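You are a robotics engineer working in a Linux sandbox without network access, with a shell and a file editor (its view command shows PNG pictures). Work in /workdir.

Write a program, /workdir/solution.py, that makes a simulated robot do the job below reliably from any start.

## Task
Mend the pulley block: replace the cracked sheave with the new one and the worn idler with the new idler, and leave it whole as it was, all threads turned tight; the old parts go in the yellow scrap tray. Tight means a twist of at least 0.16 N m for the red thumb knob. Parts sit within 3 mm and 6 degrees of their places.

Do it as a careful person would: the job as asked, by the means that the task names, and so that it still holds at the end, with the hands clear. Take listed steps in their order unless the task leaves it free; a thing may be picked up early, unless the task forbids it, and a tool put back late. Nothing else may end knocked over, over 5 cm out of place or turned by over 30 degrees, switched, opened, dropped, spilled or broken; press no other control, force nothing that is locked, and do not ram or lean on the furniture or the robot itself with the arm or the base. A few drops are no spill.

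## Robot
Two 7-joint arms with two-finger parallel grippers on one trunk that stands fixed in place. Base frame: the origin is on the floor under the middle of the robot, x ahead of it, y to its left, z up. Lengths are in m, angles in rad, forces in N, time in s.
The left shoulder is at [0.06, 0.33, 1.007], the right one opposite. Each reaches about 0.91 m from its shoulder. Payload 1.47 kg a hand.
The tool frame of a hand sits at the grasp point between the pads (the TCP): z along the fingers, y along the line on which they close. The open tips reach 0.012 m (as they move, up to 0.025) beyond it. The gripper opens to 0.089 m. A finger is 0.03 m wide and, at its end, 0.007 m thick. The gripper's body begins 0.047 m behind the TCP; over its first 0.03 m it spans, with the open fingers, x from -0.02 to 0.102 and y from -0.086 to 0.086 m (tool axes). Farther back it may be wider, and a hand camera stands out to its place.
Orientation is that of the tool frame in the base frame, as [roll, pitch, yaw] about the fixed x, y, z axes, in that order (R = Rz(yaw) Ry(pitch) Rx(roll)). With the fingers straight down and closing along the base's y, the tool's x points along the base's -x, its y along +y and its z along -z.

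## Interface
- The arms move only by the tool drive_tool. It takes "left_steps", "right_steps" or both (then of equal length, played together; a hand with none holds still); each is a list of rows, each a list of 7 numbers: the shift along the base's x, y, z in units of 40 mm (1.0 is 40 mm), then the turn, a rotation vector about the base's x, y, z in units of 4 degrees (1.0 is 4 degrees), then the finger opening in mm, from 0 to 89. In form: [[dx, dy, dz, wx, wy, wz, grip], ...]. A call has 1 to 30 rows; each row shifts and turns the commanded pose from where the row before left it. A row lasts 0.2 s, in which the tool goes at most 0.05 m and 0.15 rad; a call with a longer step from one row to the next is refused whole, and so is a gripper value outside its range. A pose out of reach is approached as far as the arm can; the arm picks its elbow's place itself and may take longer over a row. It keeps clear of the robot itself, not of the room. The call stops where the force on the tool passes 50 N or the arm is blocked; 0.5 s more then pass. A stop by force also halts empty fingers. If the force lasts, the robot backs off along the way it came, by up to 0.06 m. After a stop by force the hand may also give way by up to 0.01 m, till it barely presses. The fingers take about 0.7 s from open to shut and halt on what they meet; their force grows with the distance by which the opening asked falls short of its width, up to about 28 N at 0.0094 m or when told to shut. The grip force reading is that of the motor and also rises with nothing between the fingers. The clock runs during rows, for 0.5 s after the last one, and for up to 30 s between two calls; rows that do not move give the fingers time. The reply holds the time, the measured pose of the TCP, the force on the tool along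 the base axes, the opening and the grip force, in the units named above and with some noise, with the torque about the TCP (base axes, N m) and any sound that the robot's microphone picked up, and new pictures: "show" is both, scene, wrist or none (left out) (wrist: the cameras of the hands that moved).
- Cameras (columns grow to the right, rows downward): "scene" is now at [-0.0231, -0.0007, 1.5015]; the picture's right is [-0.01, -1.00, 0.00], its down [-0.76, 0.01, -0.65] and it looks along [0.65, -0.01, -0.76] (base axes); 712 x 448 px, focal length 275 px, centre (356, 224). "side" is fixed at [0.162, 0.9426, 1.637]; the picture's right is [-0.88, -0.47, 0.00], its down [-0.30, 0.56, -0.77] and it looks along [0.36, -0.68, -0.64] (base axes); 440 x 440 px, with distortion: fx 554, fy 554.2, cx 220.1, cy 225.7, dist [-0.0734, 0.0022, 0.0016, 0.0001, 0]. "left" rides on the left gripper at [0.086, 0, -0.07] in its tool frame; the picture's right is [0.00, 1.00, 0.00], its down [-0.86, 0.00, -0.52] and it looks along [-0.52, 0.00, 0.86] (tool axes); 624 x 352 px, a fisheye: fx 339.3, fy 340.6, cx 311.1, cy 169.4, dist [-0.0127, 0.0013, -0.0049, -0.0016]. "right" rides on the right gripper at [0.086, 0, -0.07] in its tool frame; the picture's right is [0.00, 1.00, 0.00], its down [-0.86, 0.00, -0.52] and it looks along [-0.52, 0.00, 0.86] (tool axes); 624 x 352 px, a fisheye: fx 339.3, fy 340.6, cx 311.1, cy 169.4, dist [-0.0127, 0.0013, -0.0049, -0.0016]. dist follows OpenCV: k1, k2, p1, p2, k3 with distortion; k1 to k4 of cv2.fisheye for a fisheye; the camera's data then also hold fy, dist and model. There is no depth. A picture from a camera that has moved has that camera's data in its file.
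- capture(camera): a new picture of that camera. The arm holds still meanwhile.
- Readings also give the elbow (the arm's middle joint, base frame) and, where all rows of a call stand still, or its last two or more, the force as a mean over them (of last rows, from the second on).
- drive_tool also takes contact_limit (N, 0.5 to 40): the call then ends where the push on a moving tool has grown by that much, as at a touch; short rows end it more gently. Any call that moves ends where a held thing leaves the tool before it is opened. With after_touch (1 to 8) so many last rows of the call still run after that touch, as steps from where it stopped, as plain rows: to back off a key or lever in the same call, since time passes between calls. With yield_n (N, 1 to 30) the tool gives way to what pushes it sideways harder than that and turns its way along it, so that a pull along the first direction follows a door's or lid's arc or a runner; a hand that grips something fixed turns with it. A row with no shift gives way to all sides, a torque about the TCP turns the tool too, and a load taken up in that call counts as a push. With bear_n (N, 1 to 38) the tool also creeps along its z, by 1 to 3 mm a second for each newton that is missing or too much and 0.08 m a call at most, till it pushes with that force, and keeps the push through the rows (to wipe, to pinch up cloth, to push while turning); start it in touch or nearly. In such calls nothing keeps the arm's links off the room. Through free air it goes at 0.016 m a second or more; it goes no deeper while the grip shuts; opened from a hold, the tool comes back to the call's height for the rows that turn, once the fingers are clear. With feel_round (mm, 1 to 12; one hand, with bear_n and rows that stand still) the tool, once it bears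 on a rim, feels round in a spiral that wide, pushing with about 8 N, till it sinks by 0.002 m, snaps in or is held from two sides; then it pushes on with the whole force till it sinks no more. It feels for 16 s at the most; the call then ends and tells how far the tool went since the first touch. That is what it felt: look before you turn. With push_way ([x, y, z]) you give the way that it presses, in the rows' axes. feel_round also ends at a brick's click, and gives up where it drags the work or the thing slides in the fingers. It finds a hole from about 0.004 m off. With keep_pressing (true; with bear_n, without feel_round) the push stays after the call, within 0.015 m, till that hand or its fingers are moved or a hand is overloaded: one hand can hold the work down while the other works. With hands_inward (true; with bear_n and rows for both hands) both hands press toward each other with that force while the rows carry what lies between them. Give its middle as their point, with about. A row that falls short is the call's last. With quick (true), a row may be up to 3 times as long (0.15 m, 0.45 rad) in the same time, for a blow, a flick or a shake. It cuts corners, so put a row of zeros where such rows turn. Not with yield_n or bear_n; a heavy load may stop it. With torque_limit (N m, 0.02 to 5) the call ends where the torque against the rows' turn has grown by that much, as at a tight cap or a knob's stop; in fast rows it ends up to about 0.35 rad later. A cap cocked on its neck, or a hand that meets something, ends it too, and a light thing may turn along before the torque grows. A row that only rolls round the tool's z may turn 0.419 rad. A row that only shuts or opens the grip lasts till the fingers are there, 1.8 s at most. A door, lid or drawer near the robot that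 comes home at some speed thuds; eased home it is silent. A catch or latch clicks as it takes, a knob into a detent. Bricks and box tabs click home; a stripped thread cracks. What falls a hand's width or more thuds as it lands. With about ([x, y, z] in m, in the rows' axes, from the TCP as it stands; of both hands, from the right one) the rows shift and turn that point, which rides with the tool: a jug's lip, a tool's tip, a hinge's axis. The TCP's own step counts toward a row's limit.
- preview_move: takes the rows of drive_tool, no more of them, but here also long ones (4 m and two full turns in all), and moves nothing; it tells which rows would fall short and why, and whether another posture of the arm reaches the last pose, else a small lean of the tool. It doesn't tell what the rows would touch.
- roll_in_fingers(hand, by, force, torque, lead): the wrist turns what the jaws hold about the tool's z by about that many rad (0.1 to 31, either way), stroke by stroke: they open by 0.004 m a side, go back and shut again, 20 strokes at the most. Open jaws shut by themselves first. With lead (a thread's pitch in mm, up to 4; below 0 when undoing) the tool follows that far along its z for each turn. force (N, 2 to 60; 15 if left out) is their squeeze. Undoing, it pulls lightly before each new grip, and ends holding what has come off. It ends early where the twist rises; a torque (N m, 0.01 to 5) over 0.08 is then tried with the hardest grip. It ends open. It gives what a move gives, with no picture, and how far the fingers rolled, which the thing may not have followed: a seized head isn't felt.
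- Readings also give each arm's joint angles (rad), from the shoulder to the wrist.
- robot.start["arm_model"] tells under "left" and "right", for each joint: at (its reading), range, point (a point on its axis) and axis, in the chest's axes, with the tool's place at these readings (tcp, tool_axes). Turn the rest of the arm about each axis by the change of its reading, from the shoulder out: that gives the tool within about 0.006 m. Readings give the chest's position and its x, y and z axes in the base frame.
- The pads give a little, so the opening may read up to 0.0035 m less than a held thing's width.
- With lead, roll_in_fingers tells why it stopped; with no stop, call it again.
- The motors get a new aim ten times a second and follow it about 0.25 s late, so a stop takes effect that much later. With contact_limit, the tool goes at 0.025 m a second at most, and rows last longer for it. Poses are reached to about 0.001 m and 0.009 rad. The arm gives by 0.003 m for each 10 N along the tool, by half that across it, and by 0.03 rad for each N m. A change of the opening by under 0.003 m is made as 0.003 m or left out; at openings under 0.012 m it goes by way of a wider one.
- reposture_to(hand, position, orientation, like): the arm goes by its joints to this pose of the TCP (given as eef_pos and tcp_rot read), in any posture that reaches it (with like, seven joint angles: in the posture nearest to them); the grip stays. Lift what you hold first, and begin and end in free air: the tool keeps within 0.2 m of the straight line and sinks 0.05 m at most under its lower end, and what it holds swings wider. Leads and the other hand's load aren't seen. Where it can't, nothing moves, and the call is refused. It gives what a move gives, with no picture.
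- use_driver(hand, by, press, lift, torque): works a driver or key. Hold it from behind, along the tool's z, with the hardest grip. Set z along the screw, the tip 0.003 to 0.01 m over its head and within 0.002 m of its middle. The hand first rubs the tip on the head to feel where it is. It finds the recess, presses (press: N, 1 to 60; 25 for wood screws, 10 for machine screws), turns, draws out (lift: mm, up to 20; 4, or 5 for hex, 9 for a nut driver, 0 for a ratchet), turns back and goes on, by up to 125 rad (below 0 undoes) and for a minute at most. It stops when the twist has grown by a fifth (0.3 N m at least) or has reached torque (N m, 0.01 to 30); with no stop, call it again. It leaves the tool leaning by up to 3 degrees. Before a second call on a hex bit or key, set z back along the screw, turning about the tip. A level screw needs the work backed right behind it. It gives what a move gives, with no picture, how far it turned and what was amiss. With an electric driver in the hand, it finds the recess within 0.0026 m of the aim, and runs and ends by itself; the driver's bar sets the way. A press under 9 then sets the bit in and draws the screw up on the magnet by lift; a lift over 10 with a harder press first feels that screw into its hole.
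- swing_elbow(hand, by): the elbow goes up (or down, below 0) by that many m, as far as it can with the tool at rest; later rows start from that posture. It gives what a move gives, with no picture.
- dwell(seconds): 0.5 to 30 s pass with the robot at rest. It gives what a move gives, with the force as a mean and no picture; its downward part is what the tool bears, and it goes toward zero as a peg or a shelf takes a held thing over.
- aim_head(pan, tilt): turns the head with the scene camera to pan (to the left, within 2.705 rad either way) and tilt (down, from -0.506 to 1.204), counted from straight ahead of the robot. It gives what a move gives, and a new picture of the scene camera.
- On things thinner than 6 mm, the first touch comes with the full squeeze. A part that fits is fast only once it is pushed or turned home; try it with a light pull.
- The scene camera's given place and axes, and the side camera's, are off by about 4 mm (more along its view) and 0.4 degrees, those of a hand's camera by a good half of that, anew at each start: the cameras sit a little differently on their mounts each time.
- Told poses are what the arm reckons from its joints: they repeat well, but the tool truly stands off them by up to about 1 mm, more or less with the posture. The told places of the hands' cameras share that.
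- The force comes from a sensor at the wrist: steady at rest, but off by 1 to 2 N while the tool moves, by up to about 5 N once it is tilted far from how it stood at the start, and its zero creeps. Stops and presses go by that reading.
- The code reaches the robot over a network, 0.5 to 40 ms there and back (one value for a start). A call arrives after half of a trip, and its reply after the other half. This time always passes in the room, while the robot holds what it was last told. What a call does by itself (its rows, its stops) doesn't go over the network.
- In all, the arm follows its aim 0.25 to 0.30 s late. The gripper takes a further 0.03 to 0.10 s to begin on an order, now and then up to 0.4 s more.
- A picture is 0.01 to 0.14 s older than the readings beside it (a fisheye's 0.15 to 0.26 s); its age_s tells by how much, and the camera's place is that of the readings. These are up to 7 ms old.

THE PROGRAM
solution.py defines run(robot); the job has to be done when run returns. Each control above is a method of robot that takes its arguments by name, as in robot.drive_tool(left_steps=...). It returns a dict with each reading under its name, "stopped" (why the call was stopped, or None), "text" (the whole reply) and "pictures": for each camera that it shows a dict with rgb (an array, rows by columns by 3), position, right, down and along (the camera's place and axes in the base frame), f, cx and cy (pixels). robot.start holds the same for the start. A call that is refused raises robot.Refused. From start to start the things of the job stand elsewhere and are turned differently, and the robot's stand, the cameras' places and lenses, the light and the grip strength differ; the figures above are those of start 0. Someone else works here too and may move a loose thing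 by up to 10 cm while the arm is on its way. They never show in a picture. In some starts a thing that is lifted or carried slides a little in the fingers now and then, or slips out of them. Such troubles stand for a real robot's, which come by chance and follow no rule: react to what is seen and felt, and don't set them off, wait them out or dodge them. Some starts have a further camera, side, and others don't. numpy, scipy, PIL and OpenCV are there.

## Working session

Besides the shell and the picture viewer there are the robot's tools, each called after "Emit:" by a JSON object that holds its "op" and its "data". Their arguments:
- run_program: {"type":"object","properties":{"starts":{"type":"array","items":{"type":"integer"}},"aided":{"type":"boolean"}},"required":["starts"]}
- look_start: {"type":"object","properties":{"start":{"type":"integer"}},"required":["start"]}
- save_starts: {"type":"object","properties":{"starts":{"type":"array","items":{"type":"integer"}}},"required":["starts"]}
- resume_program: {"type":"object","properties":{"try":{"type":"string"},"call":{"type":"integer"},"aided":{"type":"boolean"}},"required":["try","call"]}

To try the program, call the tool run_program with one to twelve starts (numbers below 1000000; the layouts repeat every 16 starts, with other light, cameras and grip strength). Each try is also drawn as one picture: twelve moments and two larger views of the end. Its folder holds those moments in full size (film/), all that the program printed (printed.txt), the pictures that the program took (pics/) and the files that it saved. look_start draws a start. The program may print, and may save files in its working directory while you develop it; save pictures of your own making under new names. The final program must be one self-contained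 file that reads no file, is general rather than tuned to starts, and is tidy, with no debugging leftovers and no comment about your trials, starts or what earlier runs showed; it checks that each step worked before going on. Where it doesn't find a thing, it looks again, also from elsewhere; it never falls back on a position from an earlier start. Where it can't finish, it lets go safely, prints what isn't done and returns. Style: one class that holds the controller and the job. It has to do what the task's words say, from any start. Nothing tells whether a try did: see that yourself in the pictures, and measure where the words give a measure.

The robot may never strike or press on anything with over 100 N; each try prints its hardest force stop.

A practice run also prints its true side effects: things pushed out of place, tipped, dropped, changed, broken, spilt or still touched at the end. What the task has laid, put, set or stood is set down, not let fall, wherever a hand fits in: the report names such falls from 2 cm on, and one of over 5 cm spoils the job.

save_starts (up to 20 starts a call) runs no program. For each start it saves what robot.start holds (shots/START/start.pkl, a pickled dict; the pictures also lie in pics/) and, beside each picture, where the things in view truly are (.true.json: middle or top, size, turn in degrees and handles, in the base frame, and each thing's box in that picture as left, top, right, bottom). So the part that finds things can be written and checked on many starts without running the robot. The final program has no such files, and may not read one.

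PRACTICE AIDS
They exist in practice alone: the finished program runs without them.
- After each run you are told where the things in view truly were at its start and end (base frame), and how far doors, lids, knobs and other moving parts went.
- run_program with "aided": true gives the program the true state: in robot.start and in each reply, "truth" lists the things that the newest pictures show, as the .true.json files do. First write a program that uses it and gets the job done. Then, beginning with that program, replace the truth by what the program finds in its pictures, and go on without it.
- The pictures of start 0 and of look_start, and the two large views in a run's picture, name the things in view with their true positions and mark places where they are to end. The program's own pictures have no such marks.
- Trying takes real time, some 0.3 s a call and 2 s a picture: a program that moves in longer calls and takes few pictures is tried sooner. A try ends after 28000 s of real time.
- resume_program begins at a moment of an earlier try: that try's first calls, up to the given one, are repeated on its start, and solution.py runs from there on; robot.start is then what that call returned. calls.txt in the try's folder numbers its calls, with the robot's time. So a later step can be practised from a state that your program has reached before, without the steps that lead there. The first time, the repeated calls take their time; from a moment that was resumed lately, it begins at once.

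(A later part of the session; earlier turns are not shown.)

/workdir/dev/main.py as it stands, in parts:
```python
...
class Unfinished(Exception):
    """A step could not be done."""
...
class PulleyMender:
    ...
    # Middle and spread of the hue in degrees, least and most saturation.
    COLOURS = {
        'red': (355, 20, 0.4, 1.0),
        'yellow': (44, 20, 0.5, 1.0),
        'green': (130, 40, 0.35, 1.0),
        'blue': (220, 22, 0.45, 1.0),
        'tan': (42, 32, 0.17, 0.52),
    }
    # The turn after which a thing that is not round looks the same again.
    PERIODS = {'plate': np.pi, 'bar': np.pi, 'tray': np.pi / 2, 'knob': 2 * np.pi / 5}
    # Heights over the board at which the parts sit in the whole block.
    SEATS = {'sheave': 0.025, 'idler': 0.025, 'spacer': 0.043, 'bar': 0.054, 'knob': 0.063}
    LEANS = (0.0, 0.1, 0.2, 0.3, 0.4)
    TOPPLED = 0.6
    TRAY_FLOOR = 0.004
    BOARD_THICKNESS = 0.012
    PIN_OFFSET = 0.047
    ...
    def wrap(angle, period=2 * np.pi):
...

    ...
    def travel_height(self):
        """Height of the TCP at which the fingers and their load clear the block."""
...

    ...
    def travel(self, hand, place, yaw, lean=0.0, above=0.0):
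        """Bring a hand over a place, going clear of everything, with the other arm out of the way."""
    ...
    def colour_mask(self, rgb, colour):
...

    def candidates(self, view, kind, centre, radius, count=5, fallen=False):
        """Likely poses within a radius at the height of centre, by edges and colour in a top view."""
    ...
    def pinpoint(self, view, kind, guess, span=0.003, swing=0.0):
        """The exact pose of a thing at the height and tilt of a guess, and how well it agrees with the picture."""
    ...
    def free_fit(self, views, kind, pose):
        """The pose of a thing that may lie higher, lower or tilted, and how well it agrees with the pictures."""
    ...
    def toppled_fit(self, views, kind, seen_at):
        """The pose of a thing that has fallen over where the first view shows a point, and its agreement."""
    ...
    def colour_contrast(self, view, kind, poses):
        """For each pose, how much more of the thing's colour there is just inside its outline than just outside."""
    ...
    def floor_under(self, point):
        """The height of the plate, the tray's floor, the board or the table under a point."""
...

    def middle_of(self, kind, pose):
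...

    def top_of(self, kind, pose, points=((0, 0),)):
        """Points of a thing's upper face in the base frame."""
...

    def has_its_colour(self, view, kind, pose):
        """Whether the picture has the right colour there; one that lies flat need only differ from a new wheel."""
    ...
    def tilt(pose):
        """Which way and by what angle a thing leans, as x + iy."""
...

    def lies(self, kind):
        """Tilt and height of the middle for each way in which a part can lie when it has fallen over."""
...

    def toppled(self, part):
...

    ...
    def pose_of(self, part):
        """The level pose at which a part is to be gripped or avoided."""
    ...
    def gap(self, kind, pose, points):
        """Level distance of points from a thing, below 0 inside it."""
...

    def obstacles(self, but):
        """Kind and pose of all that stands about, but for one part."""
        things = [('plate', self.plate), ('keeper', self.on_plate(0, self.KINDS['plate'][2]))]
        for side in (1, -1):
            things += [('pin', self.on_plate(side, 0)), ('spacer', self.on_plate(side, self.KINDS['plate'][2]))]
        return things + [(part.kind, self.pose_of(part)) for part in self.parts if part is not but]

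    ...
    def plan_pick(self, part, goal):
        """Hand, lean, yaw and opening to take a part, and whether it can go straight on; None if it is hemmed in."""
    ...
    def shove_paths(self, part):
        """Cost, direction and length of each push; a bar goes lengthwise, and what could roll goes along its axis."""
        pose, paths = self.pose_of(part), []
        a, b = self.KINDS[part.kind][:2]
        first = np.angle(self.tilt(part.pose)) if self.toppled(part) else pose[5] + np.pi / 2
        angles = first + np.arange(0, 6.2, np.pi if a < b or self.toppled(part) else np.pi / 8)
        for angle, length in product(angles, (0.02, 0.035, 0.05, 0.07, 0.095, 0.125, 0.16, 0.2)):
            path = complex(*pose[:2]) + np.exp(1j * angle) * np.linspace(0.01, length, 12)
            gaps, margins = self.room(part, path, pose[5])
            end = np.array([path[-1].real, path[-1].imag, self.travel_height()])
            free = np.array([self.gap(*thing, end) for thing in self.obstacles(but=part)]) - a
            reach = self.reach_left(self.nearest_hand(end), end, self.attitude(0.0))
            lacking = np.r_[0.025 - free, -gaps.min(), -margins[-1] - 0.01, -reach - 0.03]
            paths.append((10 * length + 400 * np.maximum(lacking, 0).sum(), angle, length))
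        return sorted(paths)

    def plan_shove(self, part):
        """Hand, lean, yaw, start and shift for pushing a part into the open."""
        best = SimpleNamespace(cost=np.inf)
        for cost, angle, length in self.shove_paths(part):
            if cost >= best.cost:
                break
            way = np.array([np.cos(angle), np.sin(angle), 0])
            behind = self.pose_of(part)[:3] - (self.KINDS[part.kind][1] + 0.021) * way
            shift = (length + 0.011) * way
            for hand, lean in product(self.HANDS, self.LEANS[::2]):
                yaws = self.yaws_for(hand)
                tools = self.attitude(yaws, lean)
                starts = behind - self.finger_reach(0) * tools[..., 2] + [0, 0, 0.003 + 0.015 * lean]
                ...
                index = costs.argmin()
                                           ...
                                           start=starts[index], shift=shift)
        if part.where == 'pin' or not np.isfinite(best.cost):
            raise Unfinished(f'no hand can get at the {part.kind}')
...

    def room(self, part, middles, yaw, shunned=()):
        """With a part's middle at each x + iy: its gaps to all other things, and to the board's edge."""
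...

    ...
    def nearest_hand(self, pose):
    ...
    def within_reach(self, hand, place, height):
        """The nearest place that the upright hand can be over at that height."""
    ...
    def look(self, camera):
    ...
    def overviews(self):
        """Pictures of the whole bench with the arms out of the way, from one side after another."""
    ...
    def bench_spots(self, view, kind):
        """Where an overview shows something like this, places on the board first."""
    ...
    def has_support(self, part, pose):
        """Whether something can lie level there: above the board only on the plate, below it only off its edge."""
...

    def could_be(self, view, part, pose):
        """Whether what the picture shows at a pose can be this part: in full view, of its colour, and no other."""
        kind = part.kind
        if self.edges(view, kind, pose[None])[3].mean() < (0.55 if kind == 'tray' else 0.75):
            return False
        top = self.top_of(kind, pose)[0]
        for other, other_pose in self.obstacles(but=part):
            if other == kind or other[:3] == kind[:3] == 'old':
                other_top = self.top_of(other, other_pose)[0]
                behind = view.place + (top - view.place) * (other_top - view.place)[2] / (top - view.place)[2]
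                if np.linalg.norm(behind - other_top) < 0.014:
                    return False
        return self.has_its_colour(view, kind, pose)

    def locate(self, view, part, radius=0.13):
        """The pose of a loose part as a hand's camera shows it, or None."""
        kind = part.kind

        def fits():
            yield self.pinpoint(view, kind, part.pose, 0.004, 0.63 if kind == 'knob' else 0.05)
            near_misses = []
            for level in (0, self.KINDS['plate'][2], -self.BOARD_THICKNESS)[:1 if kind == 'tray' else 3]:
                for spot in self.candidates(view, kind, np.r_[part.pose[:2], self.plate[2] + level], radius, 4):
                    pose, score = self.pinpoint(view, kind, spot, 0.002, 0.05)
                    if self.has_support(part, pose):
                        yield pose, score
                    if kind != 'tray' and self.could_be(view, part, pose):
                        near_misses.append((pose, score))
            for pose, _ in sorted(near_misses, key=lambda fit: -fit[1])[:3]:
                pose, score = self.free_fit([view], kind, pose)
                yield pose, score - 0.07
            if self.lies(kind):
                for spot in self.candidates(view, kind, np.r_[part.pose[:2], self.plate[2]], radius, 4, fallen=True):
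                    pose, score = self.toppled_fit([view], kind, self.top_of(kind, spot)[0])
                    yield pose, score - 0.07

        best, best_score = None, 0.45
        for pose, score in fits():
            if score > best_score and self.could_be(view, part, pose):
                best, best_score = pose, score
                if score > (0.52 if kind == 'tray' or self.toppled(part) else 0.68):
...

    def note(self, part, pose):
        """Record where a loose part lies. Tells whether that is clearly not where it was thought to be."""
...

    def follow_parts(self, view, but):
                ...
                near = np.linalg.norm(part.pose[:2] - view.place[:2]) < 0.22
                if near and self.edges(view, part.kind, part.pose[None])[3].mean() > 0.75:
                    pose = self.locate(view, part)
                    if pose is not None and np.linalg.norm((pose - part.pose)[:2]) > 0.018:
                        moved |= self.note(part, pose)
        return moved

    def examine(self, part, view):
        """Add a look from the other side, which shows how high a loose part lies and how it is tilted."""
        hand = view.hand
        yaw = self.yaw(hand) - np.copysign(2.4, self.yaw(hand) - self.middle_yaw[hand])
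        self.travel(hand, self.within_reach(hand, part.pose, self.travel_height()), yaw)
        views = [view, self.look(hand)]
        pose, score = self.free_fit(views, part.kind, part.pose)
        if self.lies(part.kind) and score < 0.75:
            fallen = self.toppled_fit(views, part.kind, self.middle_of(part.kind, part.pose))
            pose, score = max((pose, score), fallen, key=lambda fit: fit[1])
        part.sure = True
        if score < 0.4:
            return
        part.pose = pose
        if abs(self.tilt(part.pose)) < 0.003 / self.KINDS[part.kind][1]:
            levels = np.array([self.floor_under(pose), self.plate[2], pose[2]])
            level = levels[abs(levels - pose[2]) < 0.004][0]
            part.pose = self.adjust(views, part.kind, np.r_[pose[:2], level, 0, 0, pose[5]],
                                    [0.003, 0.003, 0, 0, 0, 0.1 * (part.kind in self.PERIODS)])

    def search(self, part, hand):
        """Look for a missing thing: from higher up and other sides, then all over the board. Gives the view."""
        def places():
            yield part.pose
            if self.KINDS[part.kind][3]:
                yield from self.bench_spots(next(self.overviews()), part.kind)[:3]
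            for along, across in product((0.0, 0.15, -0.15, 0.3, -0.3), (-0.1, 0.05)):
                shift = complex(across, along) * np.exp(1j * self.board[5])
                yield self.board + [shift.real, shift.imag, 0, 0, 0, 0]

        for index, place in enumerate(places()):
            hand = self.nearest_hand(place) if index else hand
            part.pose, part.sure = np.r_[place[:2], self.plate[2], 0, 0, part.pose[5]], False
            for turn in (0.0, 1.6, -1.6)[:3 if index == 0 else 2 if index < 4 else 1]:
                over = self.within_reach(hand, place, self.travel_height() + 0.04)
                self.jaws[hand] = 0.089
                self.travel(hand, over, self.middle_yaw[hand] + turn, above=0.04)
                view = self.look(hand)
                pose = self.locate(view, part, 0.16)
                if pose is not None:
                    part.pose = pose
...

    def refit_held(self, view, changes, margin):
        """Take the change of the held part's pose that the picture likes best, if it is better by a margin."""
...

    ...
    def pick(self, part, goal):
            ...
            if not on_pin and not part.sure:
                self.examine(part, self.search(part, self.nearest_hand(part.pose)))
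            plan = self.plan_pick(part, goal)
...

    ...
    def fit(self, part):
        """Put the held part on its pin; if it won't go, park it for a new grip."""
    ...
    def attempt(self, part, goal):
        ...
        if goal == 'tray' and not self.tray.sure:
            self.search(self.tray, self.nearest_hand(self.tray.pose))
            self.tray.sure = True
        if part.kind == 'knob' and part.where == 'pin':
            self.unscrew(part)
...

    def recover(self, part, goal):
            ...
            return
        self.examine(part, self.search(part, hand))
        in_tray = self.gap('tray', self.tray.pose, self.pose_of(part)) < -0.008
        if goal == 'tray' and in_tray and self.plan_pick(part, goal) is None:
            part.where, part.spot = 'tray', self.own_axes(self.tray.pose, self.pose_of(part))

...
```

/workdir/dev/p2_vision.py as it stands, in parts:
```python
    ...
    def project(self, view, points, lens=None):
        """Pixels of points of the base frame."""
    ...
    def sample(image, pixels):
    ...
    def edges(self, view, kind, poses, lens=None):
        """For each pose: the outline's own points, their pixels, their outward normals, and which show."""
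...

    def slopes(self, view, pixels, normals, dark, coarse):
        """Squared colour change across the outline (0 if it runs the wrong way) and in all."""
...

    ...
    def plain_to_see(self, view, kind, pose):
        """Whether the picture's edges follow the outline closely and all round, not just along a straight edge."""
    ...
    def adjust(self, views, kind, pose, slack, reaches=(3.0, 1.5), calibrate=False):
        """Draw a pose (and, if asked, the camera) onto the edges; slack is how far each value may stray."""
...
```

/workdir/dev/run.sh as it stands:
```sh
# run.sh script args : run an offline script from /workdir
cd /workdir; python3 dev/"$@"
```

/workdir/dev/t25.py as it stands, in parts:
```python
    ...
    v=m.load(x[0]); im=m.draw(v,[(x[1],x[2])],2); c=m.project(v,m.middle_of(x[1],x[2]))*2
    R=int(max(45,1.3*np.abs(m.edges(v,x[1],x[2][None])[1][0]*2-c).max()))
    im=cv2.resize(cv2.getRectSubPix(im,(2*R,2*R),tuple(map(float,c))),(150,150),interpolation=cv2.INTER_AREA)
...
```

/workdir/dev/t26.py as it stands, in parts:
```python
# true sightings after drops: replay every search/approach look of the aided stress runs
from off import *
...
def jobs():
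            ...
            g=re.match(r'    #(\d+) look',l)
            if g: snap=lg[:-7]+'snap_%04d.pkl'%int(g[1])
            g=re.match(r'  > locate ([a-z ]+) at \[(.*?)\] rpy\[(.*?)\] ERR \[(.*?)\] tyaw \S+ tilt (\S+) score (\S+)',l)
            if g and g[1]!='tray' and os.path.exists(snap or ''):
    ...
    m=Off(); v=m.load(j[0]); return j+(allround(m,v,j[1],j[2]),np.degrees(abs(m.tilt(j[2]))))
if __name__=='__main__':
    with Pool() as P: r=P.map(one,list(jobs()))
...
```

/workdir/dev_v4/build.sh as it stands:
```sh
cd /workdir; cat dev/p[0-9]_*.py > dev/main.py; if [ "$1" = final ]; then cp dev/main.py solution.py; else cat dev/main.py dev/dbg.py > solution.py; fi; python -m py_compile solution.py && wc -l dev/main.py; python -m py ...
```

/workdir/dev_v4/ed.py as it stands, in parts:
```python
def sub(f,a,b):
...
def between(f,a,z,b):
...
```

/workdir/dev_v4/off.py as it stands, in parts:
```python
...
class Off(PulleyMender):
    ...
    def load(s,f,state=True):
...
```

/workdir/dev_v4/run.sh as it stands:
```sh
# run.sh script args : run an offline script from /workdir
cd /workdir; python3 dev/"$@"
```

```bash
cd /workdir; cat > dev/t27.py <<'E'
from off import *
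m=Off()
def meas(f,kind,pose):
    v=m.load(f); a,_,h,col=m.KINDS[kind]; col=col or 'tan'
    mid=m.middle_of(kind,pose); t=np.arange(24)*np.pi/12
    u=np.linalg.svd([mid-v.place])[2][1:]
    rgb=m.sample(v.rgb,m.project(v,mid+1.5*a*np.c_[np.cos(t),np.sin(t)]@u)[None])
    out=(m.colour_mask(rgb,col)|(m.colour_mask(rgb,'red')&(kind=='spacer'))).mean()
    rgb=m.sample(v.rgb,m.project(v,m.top_of(kind,pose,0.78*a*np.c_[np.cos(t),np.sin(t)]))[None])
    return m.plain_to_see(v,kind,pose),m.colour_contrast(v,kind,pose[None])[0],m.colour_mask(rgb,col).mean(),out
T=[x for x in pickle.load(open('/tmp/t26.pkl','rb')) if x[1]!='bar']
F=[x for x in pickle.load(open('/tmp/t24_old.pkl','rb')) if x[2] is not None and x[1]!='bar']
for k in ('spacer','knob','old sheave','old idler','new sheave','new idler'):
    q=[(meas(*x[:3]),x) for x in T if x[1]==k]; q=[(a,x) for a,x in q if not a[0]]
    seen=set(); s=[]
    for a,x in q:
        key=(x[0].split('/')[1],round(x[7]/8),round(a[1]*4))
        if key not in seen: seen.add(key); s.append('%s c%.2f i%.1f o%.2f t%.0f/%.0f e%.0f'%(key[0][1:3]+'.'+key[0][9:],*a[1:],x[7],x[4],np.hypot(*x[3][:2])))
    print(k,'LOGGED',len(q),' | '.join(s))
    q=[meas(*x[:3]) for x in F if x[1]==k]
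    if q:
        A=np.array(q,float); print(k,'FALSE',len(q),'plain',A[:,0].sum(),'contrast top',np.sort(A[:,1])[::-1][:10],'pass ring',((A[:,2]>0.25)&(A[:,3]<0.25)).sum(),'ring low',np.sort(A[A[:,2]>0.25,3])[:8])
E
sh dev/run.sh t27.py
```

```text
spacer LOGGED 20 12.15 c0.30 i0.3 o0.04 t0/0 e14 | 12.15 c0.38 i1.0 o0.17 t41/0 e31 | 16.13 c0.01 i1.0 o0.38 t44/0 e96 | 19.9 c0.67 i0.6 o0.00 t89/90 e6 | 20.17 c0.35 i0.7 o1.00 t17/0 e65 | 20.17 c0.39 i0.8 o1.00 t11/0 e62 | 20.17 c0.24 i0.7 o0.00 t40/0 e10 | 21.26 c0.40 i0.8 o1.00 t22/0 e124 | 22.27 c0.19 i0.3 o0.92 t0/0 e76 | 22.27 c0.28 i0.5 o0.96 t22/0 e167 | 22.30 c0.42 i0.8 o1.00 t11/0 e60 | 22.30 c0.27 i0.5 o0.79 t21/0 e157 | 22.30 c0.28 i0.3 o0.88 t0/0 e158
spacer FALSE 68 plain 0.0 contrast top [0.78 0.72 0.64 0.56 0.51 0.51 0.49 0.49 0.47 0.47] pass ring 4 ring low [0.   0.12 0.17 0.21 0.25 0.29 0.29 0.29]
knob LOGGED 31 11.1 c0.34 i0.0 o0.00 t0/0 e6 | 11.15 c0.75 i0.8 o0.00 t0/0 e3 | 11.6 c0.77 i1.0 o0.00 t0/0 e6 | 12.3 c0.73 i1.0 o0.00 t0/0 e26 | 12.6 c0.78 i1.0 o0.00 t0/0 e10 | 16.11 c0.73 i0.5 o0.00 t46/49 e9 | 16.11 c0.55 i0.3 o0.00 t46/49 e8 | 17.9 c0.72 i0.6 o0.00 t51/52 e8 | 18.9 c0.73 i0.5 o0.00 t50/52 e8 | 18.9 c0.57 i0.3 o0.00 t50/52 e7 | 18.9 c0.77 i0.8 o0.00 t92/90 e10 | 20.24 c0.73 i1.0 o0.00 t89/90 e11 | 22.27 c0.69 i0.6 o0.00 t46/49 e9 | 22.27 c0.90 i1.0 o0.00 t49/49 e9
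old sheave LOGGED 44 11.15 c0.62 i0.9 o0.00 t7/0 e3 | 11.15 c0.23 i1.0 o0.00 t37/0 e14 | 22.28 c0.04 i0.1 o0.00 t88/90 e85 | 22.28 c-0.27 i0.0 o0.17 t89/90 e94 | 22.29 c-0.18 i0.5 o0.12 t91/56 e223 | 22.29 c-0.12 i0.0 o0.17 t93/56 e203 | 22.29 c-0.09 i0.2 o0.12 t85/56 e226 | 22.29 c-0.12 i0.1 o0.08 t83/56 e186 | 22.29 c-0.14 i0.0 o0.12 t96/56 e196 | 23.29 c0.81 i1.0 o0.04 t78/56 e13
old sheave FALSE 6 plain 0.0 contrast top [ 0.24  0.18  0.02  0.    0.   -0.02] pass ring 2 ring low [0.08 0.12]
old idler LOGGED 1 20.19 c0.90 i1.0 o0.00 t0/0 e0
old idler FALSE 6 plain 0.0 contrast top [0.72 0.45 0.43 0.31 0.   0.  ] pass ring 2 ring low [0.   0.08 0.33 0.38]
new sheave LOGGED 1 12.6 c0.43 i1.0 o0.00 t11/19 e10
new idler LOGGED 1 12.1 c0.45 i0.7 o0.00 t0/0 e20
```

```bash
cd /workdir/dev; python3 - <<'E'
from ed import *
sub('p0_head.py','''    # The turn after which''','''    LOOK_ALIKES = {'spacer': 'knob', 'old sheave': 'old idler', 'old idler': 'old sheave'}
    # The turn after which''')
sub('p2_vision.py','''    def slopes(self, view''','''    def share_in_sight(self, view, kind, pose):
        return self.edges(view, kind, pose[None])[3].mean()

    def slopes(self, view''')
between('p5_look.py','    def could_be(self','    def note(self','''    def could_be(self, view, part, pose):
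        """Whether what the picture shows at a pose is in full view and is not another part."""
        kind = part.kind
        if self.share_in_sight(view, kind, pose) < (0.55 if kind == 'tray' else 0.75):
            return False
        top = self.top_of(kind, pose)[0]
        for other, other_pose in self.obstacles(but=part):
            if other in (kind, self.LOOK_ALIKES.get(kind)):
                other_top = self.top_of(other, other_pose)[0]
                behind = view.place + (top - view.place) * (other_top - view.place)[2] / (top - view.place)[2]
                if np.linalg.norm(behind - other_top) < 0.014:
                    return False
        return True

    def convincing(self, view, kind, pose, score, expected):
        """Whether to trust a match. Glare may pale a thing where it is expected; a faint one must show by colour."""
        if self.plain_to_see(view, kind, pose):
            return expected or self.has_its_colour(view, kind, pose)
        if kind == 'tray':
            return self.has_its_colour(view, kind, pose)
        if kind == 'bar':
            return expected or score > 0.57
        return self.colour_contrast(view, kind, pose[None])[0] > 0.5

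    def locate(self, view, part, radius=0.13):
        """The pose of a loose part as a hand's camera shows it, or None."""
        kind = part.kind

        def fits():
            yield self.pinpoint(view, kind, part.pose, 0.004, 0.63 if kind == 'knob' else 0.05)
            near_misses = []
            for level in (0, self.KINDS['plate'][2], -self.BOARD_THICKNESS)[:1 if kind == 'tray' else 3]:
                for spot in self.candidates(view, kind, np.r_[part.pose[:2], self.plate[2] + level], radius, 4):
                    pose, score = self.pinpoint(view, kind, spot, 0.002, 0.05)
                    if self.has_support(part, pose):
                        yield pose, score
                    if kind != 'tray' and self.could_be(view, part, pose) and self.has_its_colour(view, kind, pose):
                        near_misses.append((pose, score))
            for pose, _ in sorted(near_misses, key=lambda fit: -fit[1])[:3]:
                pose, score = self.free_fit([view], kind, pose)
                yield pose, score - 0.07
            if self.lies(kind):
                for spot in self.candidates(view, kind, np.r_[part.pose[:2], self.plate[2]], radius, 4, fallen=True):
                    pose, score = self.toppled_fit([view], kind, self.top_of(kind, spot)[0])
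                    yield pose, score - 0.07

        best, best_score = None, 0.45
        for index, (pose, score) in enumerate(fits()):
            if (score > best_score and self.could_be(view, part, pose)
                    and self.convincing(view, kind, pose, score, expected=part.sure and index == 0)):
                best, best_score = pose, score
                if score > (0.52 if kind == 'tray' or self.toppled(part) else 0.68):
                    break
        if best is not None and kind in self.PERIODS and not best[3:5].any():
            best[5] = part.pose[5] + self.wrap(best[5] - part.pose[5], self.PERIODS[kind])
        return best

''')
sub('p5_look.py','''                if near and self.edges(view, part.kind, part.pose[None])[3].mean() > 0.75:
                    pose = self.locate(view, part)
                    if pose is not None and np.linalg.norm((pose - part.pose)[:2]) > 0.018:
''','''                if near and self.share_in_sight(view, part.kind, part.pose) > 0.75:
                    pose = self.locate(view, part)
                    if pose is not None and not self.tilt(pose) and np.linalg.norm((pose - part.pose)[:2]) > 0.018:
''')
between('p5_look.py','    def examine(self','    def refit_held(self','''    def examine(self, part, view):
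        """Look from the other side too, for how high a loose part lies and its tilt. Tells whether the looks agree."""
        hand = view.hand
        yaw = self.yaw(hand) - np.copysign(2.4, self.yaw(hand) - self.middle_yaw[hand])
        self.travel(hand, self.within_reach(hand, part.pose, self.travel_height()), yaw)
        views = [each for each in (view, self.look(hand)) if self.share_in_sight(each, part.kind, part.pose) > 0.4]
        pose, score = self.free_fit(views, part.kind, part.pose)
        if self.lies(part.kind) and score < 0.75:
            fallen = self.toppled_fit(views, part.kind, self.middle_of(part.kind, part.pose))
            pose, score = max((pose, score), fallen, key=lambda fit: fit[1])
        if abs(self.tilt(pose)) < 0.003 / self.KINDS[part.kind][1]:
            levels = np.array([self.floor_under(pose), self.plate[2], pose[2]])
            level = levels[abs(levels - pose[2]) < 0.004][0]
            pose = self.adjust(views, part.kind, np.r_[pose[:2], level, 0, 0, pose[5]],
                               [0.003, 0.003, 0, 0, 0, 0.1 * (part.kind in self.PERIODS)])
        part.pose = pose
        return score > 0.4

    def search(self, part, hand):
        """Make sure of where a loose thing is: from higher up and other sides, then all over the board."""
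        def places():
            yield part.pose
            if self.KINDS[part.kind][3]:
                yield from self.bench_spots(next(self.overviews()), part.kind)[:3]
            for along, across in product((0.0, 0.15, -0.15, 0.3, -0.3), (-0.1, 0.05)):
                shift = complex(across, along) * np.exp(1j * self.board[5])
                yield self.board + [shift.real, shift.imag, 0, 0, 0, 0]

        last_seen, part.sure = part.pose, False
        for index, place in enumerate(places()):
            hand = self.nearest_hand(place) if index else hand
            for turn in (0.0, 1.6, -1.6)[:3 if index == 0 else 2 if index < 4 else 1]:
                part.pose = np.r_[place[:2], self.plate[2], 0, 0, last_seen[5]]
                over = self.within_reach(hand, place, self.travel_height() + 0.04)
                self.jaws[hand] = 0.089
                self.travel(hand, over, self.middle_yaw[hand] + turn, above=0.04)
                view = self.look(hand)
                pose = self.locate(view, part, 0.16)
                if pose is not None:
                    part.pose = pose
                    part.sure = part.kind == 'tray' or self.examine(part, view)
                if part.sure:
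                    return
        part.pose = last_seen
        raise Unfinished(f'the {part.kind} is not to be found')

''')
sub('p6_hand.py','self.examine(part, self.search(part, self.nearest_hand(part.pose)))','self.search(part, self.nearest_hand(part.pose))')
sub('p8_job.py','''            self.search(self.tray, self.nearest_hand(self.tray.pose))
            self.tray.sure = True
''','''            self.search(self.tray, self.nearest_hand(self.tray.pose))
''')
sub('p8_job.py','self.examine(part, self.search(part, hand))','self.search(part, hand)')
sub('p8_job.py','self.examine(part, self.search(part, self.nearest_hand(part.pose)))','self.search(part, self.nearest_hand(part.pose))')
sub('p4_plan.py','''            gaps, margins = self.room(part, path, pose[5])
''','''            gaps, margins = self.room(part, path, pose[5])
            if (gaps.min(1) < np.minimum(gaps[:, 0], 0) - 0.005).any():
                continue
''')
sub('p4_plan.py','''        """Cost, direction and length of each push; a bar goes lengthwise, and what could roll goes along its axis."""''','''        """Cost, direction and length of each free push; a bar goes lengthwise, and what could roll along its axis."""''')
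sub('p4_plan.py','''        if part.where == 'pin' or not np.isfinite(best.cost):''','''        if part.where == 'pin' or self.is_in_tray(part) or not np.isfinite(best.cost):''')
sub('p4_plan.py','''    def obstacles(self, but):''','''    def is_in_tray(self, part):
        return self.gap('tray', self.tray.pose, self.pose_of(part)) < -0.008

    def obstacles(self, but):''')
sub('p8_job.py','''        in_tray = self.gap('tray', self.tray.pose, self.pose_of(part)) < -0.008
        if goal == 'tray' and in_tray and self.plan_pick(part, goal) is None:''','''        if goal == 'tray' and self.is_in_tray(part) and self.plan_pick(part, goal) is None:''')
E
cd ..; sh dev/build.sh; awk 'length>120' dev/main.py; (OMP_NUM_THREADS=1 sh dev/run.sh t24.py /tmp/t24_new.pkl > /tmp/t24_new.txt 2>&1; cat /tmp/t24_new.txt)
```

```text
1595 dev/main.py
bar 35 false 1 time 10.437048028497134
    0.64/0.57
knob 40 false 0 time 2.2554934442043306
    
new idler 35 false 0 time 0.7911109447479248
    
new sheave 36 false 0 time 0.7479165726237826
    
old idler 36 false 1 time 2.6775778566087993
    0.54/0.01
old sheave 36 false 0 time 1.9797843032413058
    
spacer 142 false 6 time 1.0350627075223362
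    0.53/0.00T 0.59/0.00T 0.53/0.00T 0.68/0.00 0.83/0.00T 0.71/0.00
```

```bash
cd /workdir; sed -i 's/R=int(max(45,/R=int(max(90,/' dev/t25.py; sh dev/run.sh t25.py /tmp/t24_new.pkl 'spacer,old idler,bar' 1 pics/m.png; sed -i 's#/tmp/t24_old.pkl#/tmp/t24_new.pkl#' dev/t27.py; sh dev/run.sh t27.py | grep FALSE
```

```text
spacer FALSE 6 plain 0.0 contrast top [0.78 0.72 0.56 0.56 0.51 0.51] pass ring 3 ring low [0.12 0.17 0.21 0.29 0.54]
old idler FALSE 1 plain 0.0 contrast top [0.72] pass ring 0 ring low [0.38]
```

View /workdir/pics/m.png

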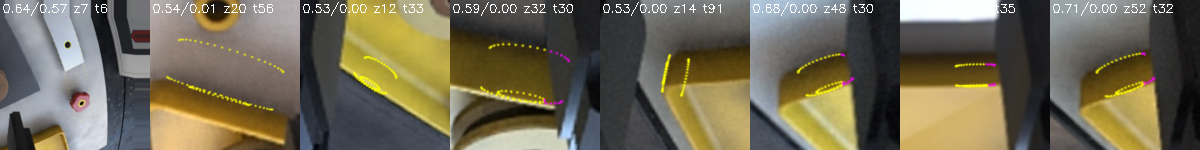

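```bash
cd /workdir; cat > dev/t28.py <<'E'
# replay logged locate calls with the present code
from off import *
import re,sys,random
from multiprocessing import Pool
def jobs():
    for lg in sorted(glob.glob('runs/02[0-7]_*/log.txt')):
        snap=None; n={}
        for l in open(lg):
            g=re.match(r'    #(\d+) look \w+ (\w+)',l)
            if g: snap=lg[:-7]+'snap_%04d.pkl'%int(g[1]); why=g[2]
            g=re.match(r'  > locate ([a-z ]+?) (None|at \[(.*?)\] rpy\[(.*?)\].* score (\S+))',l)
            if g and os.path.exists(snap or ''):
                pose=None if g[2]=='None' else np.r_[np.array(g[3].split(),float)/1e3,np.radians(np.array(g[4].split(),float))]
                odd=pose is None or float(g[5])<0.74 or abs(pose[3:5]).max()>0.05
                e=re.search(r'ERR \[(.*?)\]',l)
                if (odd and g[1]!='tray') or random.random()<0.03: yield snap,why,g[1],pose,g[5],e and e[1]
def one(j):
    snap,why,kind,pose,sc,e=j; m=Off(); v=m.load(snap)
    ps=[p for p in m.parts if p.kind==kind and p.where=='loose']
    if not ps: return None
    if why=='search' and any(not p.sure for p in ps): ps=[p for p in ps if not p.sure]
    p=min(ps,key=lambda p:np.linalg.norm(p.pose[:2]-(v.tcp if pose is None or why=='approach' else pose)[:2]))
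    r=m.locate(v,p,0.16 if why=='search' else 0.13)
    same=(r is None and pose is None) or (r is not None and pose is not None and np.linalg.norm(r[:3]-pose[:3])<0.003)
    f=lambda q:'None' if q is None else '%s t%.0f'%((q[:3]*1e3).round(),np.degrees(abs(m.tilt(q))))
    return same,pose is None,f"{snap[5:].replace('_start','.').replace('/snap','')[:-4]} {why} {kind}: {f(pose)} {sc} E{e and np.array(e.split(),float).round()} -> {f(r)}", r is not None and np.linalg.norm((r-p.pose)[:2])<0.004 and p.sure
if __name__=='__main__':
    random.seed(0); J=list(jobs()); print(len(J))
    with Pool() as P: r=[x for x in P.map(one,J,4) if x]
    print('same',sum(x[0] for x in r),'now found in place',sum(1 for x in r if not x[0] and x[3]))
    for x in r:
        if not x[0] and not x[3]: print(x[2])
E
time OMP_NUM_THREADS=1 sh dev/run.sh t28.py | sed 's/  */ /g; s/\. / /g; s/\.\]/]/g' | cut -c1-130
```

```text
447
same 300 now found in place 54
020.17_0236 pick spacer: [652 3 733] t11 0.63 E[ 32 53 -39] -> None
020.17_0258 pick spacer: [612 108 730] t10 0.62 E[ 92 85 -56] -> None
020.17_0260 pick spacer: [613 107 730] t10 0.63 E[ 93 84 -56] -> None
020.17_0322 pick spacer: [618 -40 768] t40 0.65 E[-2 10 -4] -> None
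020.22_0190 search bar: [724 249 767] t5 0.61 E[-23 91 -5] -> None
020.23_0310 search new idler: None None ENone -> [716 -36 795] t91
020.23_0313 search new idler: None None ENone -> [716 -35 795] t92
020.23_0321 search new idler: None None ENone -> [730 -42 793] t61
020.23_0324 search new idler: None None ENone -> [716 -36 796] t92
020.23_0342 search new idler: None None ENone -> [731 -43 796] t88
020.23_0352 search new idler: None None ENone -> [730 -42 793] t64
020.23_0364 search new idler: None None ENone -> [731 -44 796] t93
020.23_0366 search new idler: None None ENone -> [715 -36 796] t88
020.23_0372 search new idler: None None ENone -> [732 -42 796] t92
020.23_0377 search new idler: None None ENone -> [732 -44 796] t93
020.23_0380 search new idler: None None ENone -> [716 -36 796] t92
020.23_0398 search new idler: None None ENone -> [732 -42 796] t88
020.23_0408 search new idler: None None ENone -> [731 -43 795] t90
020.23_0420 search new idler: None None ENone -> [731 -44 796] t93
020.23_0422 search new idler: None None ENone -> [716 -36 796] t87
020.23_0428 search new idler: None None ENone -> [732 -42 796] t92
020.23_0433 search new idler: None None ENone -> [730 -42 794] t61
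020.23_0436 search new idler: None None ENone -> [716 -36 796] t92
020.23_0454 search new idler: None None ENone -> [732 -43 796] t88
020.23_0464 search new idler: None None ENone -> [732 -43 795] t91
020.23_0476 search new idler: None None ENone -> [731 -43 796] t93
020.24_0112 search knob: [644 216 787] t89 0.56 E[-9 5 15] -> None
020.27_0320 pick knob: None None ENone -> [613 292 771] t0
020.27_0415 pick knob: None None ENone -> [612 292 771] t0
020.27_0425 carry knob: None None ENone -> [613 292 771] t0
020.27_0432 pick knob: None None ENone -> [613 292 771] t0
020.27_0441 carry knob: None None ENone -> [612 292 771] t0
020.27_0448 pick knob: None None ENone -> [613 292 771] t0
020.27_0460 carry knob: None None ENone -> [613 292 771] t0
020.27_0467 pick knob: None None ENone -> [612 292 771] t0
020.27_0476 carry knob: None None ENone -> [613 292 771] t0
021.20_0205 pick bar: [ 712 -174 782] t4 0.57 E[ 3 -84 10] -> None
021.26_0336 approach spacer: [598 104 749] t4 0.75 E[-38 277 -23] -> None
021.26_0340 search spacer: [611 134 730] t22 0.55 E[-107 64 -42] -> None
022.22_0455 search bar: [701 331 766] t5 0.59 E[-10 99 -6] -> None
022.27_0319 pick spacer: [658 232 771] t0 0.54 E[-72 24 -1] -> None
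022.27_0412 search spacer: [586 292 739] t22 0.54 E[-144 84 -33] -> None
022.27_0513 search bar: [585 91 771] t0 0.47 E[-14 -4 -1] -> None
022.28_0221 search bar: [667 -86 744] t18 0.61 E[ 4 -9 -28] -> None
022.28_0319 search old sheave: [ 599 -348 800] t88 0.55 E[ 73 -42 31] -> [ 522 -314 805] t91
022.28_0325 pick old sheave: [ 558 -267 800] t89 0.55 E[32 39 31] -> None
022.28_0327 search old sheave: [ 617 -320 802] t90 0.73 E[ 91 -14 33] -> None
022.28_0340 search old sheave: [ 636 -257 800] t90 0.77 E[110 49 31] -> None
022.28_0346 pick old sheave: [ 586 -233 802] t89 0.73 E[60 73 32] -> None
022.28_0348 search old sheave: [ 594 -234 801] t87 0.72 E[68 72 32] -> [ 529 -298 805] t91
022.28_0356 search old sheave: [ 588 -216 801] t89 0.70 E[62 90 32] -> [ 528 -298 805] t91
022.28_0364 search old sheave: [ 520 -316 802] t88 0.70 E[ -6 -10 33] -> None
022.29_0286 search old sheave: [ 617 -247 801] t91 0.72 E[ 76 -210 21] -> [551 -34 813] t75
022.29_0292 pick old sheave: [ 593 -234 802] t93 0.70 E[ 52 -197 22] -> None
022.29_0295 search old sheave: [ 588 -233 802] t87 0.72 E[ 47 -196 22] -> None
022.29_0304 search old sheave: [ 591 -233 802] t86 0.71 E[ 50 -196 22] -> None
022.29_0313 search old sheave: [ 590 -233 802] t86 0.70 E[ 49 -196 22] -> None
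022.29_0321 search old sheave: [ 591 -233 802] t87 0.73 E[ 50 -196 22] -> None
022.29_0330 search old sheave: [ 590 -233 802] t86 0.71 E[ 49 -196 22] -> None
022.29_0339 search old sheave: [ 595 -233 801] t86 0.71 E[ 54 -196 21] -> None
022.29_0348 search old sheave: [ 593 -233 802] t87 0.71 E[ 52 -196 22] -> None
022.29_0357 search old sheave: [ 595 -233 801] t86 0.72 E[ 54 -196 21] -> None
022.29_0366 search old sheave: [ 596 -233 802] t87 0.72 E[ 54 -196 22] -> None
022.29_0375 search old sheave: [ 590 -233 801] t86 0.69 E[ 50 -196 21] -> None
022.29_0381 pick old sheave: [ 614 -250 801] t85 0.54 E[ 73 -214 21] -> None
022.29_0384 search old sheave: [ 525 -235 801] t88 0.53 E[ -16 -198 21] -> None
022.29_0393 search old sheave: [ 612 -233 801] t86 0.73 E[ 71 -196 21] -> None
022.29_0399 pick old sheave: [ 614 -253 801] t87 0.54 E[ 73 -216 21] -> None
022.29_0405 search old sheave: [ 592 -216 802] t83 0.55 E[ 52 -179 22] -> None
022.29_0414 search old sheave: [ 587 -215 801] t86 0.70 E[ 46 -178 21] -> None
022.29_0422 search old sheave: [ 601 -233 801] t87 0.71 E[ 60 -196 21] -> None
022.29_0430 search old sheave: [ 592 -233 802] t87 0.72 E[ 50 -196 22] -> None
022.29_0439 search old sheave: [ 592 -233 800] t87 0.72 E[ 51 -196 20] -> None
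022.29_0448 search old sheave: [ 593 -233 802] t86 0.71 E[ 52 -196 22] -> None
022.29_0457 search old sheave: [ 593 -233 801] t86 0.72 E[ 52 -196 21] -> None
022.29_0466 search old sheave: [ 592 -233 802] t86 0.71 E[ 50 -196 22] -> None
022.29_0475 search old sheave: [ 594 -233 802] t86 0.71 E[ 53 -196 22] -> None
022.29_0484 search old sheave: [ 594 -233 802] t86 0.71 E[ 53 -196 22] -> None
022.29_0493 search old sheave: [ 592 -233 802] t86 0.71 E[ 51 -196 22] -> None
022.29_0502 search old sheave: [ 596 -233 802] t86 0.73 E[ 55 -196 22] -> None
022.29_0511 search old sheave: [ 599 -233 802] t87 0.73 E[ 58 -196 22] -> None
022.29_0520 search old sheave: [ 594 -233 802] t86 0.71 E[ 53 -196 22] -> None
022.29_0529 search old sheave: [ 592 -233 802] t86 0.70 E[ 50 -196 22] -> None
022.29_0537 search old sheave: [ 602 -215 801] t89 0.72 E[ 61 -178 21] -> None
022.29_0545 search old sheave: [ 526 -233 801] t96 0.64 E[ -15 -196 21] -> None
022.30_0242 pick spacer: [702 73 727] t11 0.60 E[ 27 54 -45] -> None
022.30_0257 pick spacer: [687 178 766] t21 0.54 E[117 105 -20] -> None
022.30_0259 pick spacer: [686 178 766] t21 0.53 E[116 105 -20] -> None
022.30_0293 pick spacer: [681 176 766] t21 0.54 E[111 9 -20] -> None
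022.30_0382 pick spacer: [690 176 771] t0 0.53 E[ 15 157 -1] -> None
026.45_0344 approach spacer: [ 649 -174 730] t15 0.63 ENone -> None
027.60_0335 search spacer: [ 562 -232 786] t91 0.72 ENone -> None
027.61_0327 approach spacer: [ 545 -148 778] t26 0.52 ENone -> None
real	4m27.489s
user	8m29.150s
sys	0m17.880s
```

```bash
cd /workdir; cat dev/drop.py
sh dev/build.sh; cat dev/main.py dev/dbg.py dev/drop.py > solution.py; python -m py_compile solution.py && echo ok
```

```text
# ---------------- practice only: let go of the carried part now and then, to exercise the recovery
import os
RNG=np.random.default_rng(int(os.getcwd().split('start')[-1]) if os.getcwd().split('start')[-1].isdigit() else None)
RATE=0.3
_grasp=Dbg.grasp; _drive=Dbg.drive
def grasp(s,hand,part,lean):
    ok=_grasp(s,hand,part,lean)
    if ok: s.held.left=RNG.uniform(0.03,0.33) if RNG.random()<RATE else 9
    return ok
def drive(s,hand,steps,still=0,**limits):
    steps=list(steps)
    if s.held and s.held.hand==hand and not limits and s.held.lean<0.5:
        for i,(sh,tu) in enumerate(steps):
            d=np.linalg.norm(sh); s.held.left-=d*(d>0.006)
            if s.held.left<0 and s.pose_of(s.held.part)[2]+sum(x[0][2] for x in steps[:i])>s.plate[2]+0.03:
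                rows=[[*map(float,np.r_[a,np.degrees(b)]/([0.04]*3+[4]*3)),0.0 if k<i else min(89,1000*s.held.width+7)] for k,(a,b) in enumerate(steps[:i+2])][-30:]
                L('  DROP',s.held.part.kind); s.readings.update(s.robot.drive_tool(**{hand+'_steps':rows})); return _drive(s,hand,[],1)
    return _drive(s,hand,steps,still,**limits)
Dbg.grasp=grasp; Dbg.drive=drive
1595 dev/main.py
ok
```

```bash
cd /workdir; ls runs | tail -5; wc -l solution.py; cat dev/build.sh; cat dev/drop.py; cat dev/odd.sh; cat dev/brief.sh
```

```text
027_start63
027_start64
027_start65
027_start66
027_start67
1680 solution.py
cd /workdir; cat dev/p[0-9]_*.py > dev/main.py; if [ "$1" = final ]; then cp dev/main.py solution.py; else cat dev/main.py dev/dbg.py > solution.py; fi; python -m py_compile solution.py && wc -l dev/main.py; python -m pyflakes dev/main.py 2>/dev/null; true


# ---------------- practice only: let go of the carried part now and then, to exercise the recovery
import os
RNG=np.random.default_rng(int(os.getcwd().split('start')[-1]) if os.getcwd().split('start')[-1].isdigit() else None)
RATE=0.3
_grasp=Dbg.grasp; _drive=Dbg.drive
def grasp(s,hand,part,lean):
    ok=_grasp(s,hand,part,lean)
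    if ok: s.held.left=RNG.uniform(0.03,0.33) if RNG.random()<RATE else 9
    return ok
def drive(s,hand,steps,still=0,**limits):
    steps=list(steps)
    if s.held and s.held.hand==hand and not limits and s.held.lean<0.5:
        for i,(sh,tu) in enumerate(steps):
            d=np.linalg.norm(sh); s.held.left-=d*(d>0.006)
            if s.held.left<0 and s.pose_of(s.held.part)[2]+sum(x[0][2] for x in steps[:i])>s.plate[2]+0.03:
                rows=[[*map(float,np.r_[a,np.degrees(b)]/([0.04]*3+[4]*3)),0.0 if k<i else min(89,1000*s.held.width+7)] for k,(a,b) in enumerate(steps[:i+2])][-30:]
                L('  DROP',s.held.part.kind); s.readings.update(s.robot.drive_tool(**{hand+'_steps':rows})); return _drive(s,hand,[],1)
    return _drive(s,hand,steps,still,**limits)
Dbg.grasp=grasp; Dbg.drive=drive
# odd.sh RUNPREFIX : unusual events per start
cd /workdir; for d in runs/$1_start*; do echo "$d: $(grep -E '!!|False|recover|shove|plan_pick None|tighten True|search' $d/log.txt | grep -v '^    #' | grep -v 'holds_on_thread False' | grep -v 'direct False' | grep -v -E 'search (new \w+|tray) \w+ t([0-9][0-9]|3[0-9][0-9])$' | cut -c1-100 | sed 's/> tighten True//; s/raised.*//; s/zero/z/' | tr '\n' ';' | sed 's/  */ /g')"; done
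# brief.sh RUNDIR : one line per transfer with its events
awk '/^== /{printf "\n%s %s %s %s %s:",$3,$4,$5,$6,$7} /!! (pick|park|fit|scrap|unscrew|transfer)/{printf " !%s:%s",$2,substr($3,1,7)} /^  search/{printf " search"} /^  DROP/{printf " DROP"} /^  shove/{printf " shove"} /^  park/{printf " park"} /^  unfold/{printf " unf"} /> probe/{printf "."} /> (thread_on|start_knob|set_down|close_in|tighten) False/{printf " %s-F",$2} /^END/{printf "\n%s\n",$0}' runs/$1/log.txt
```

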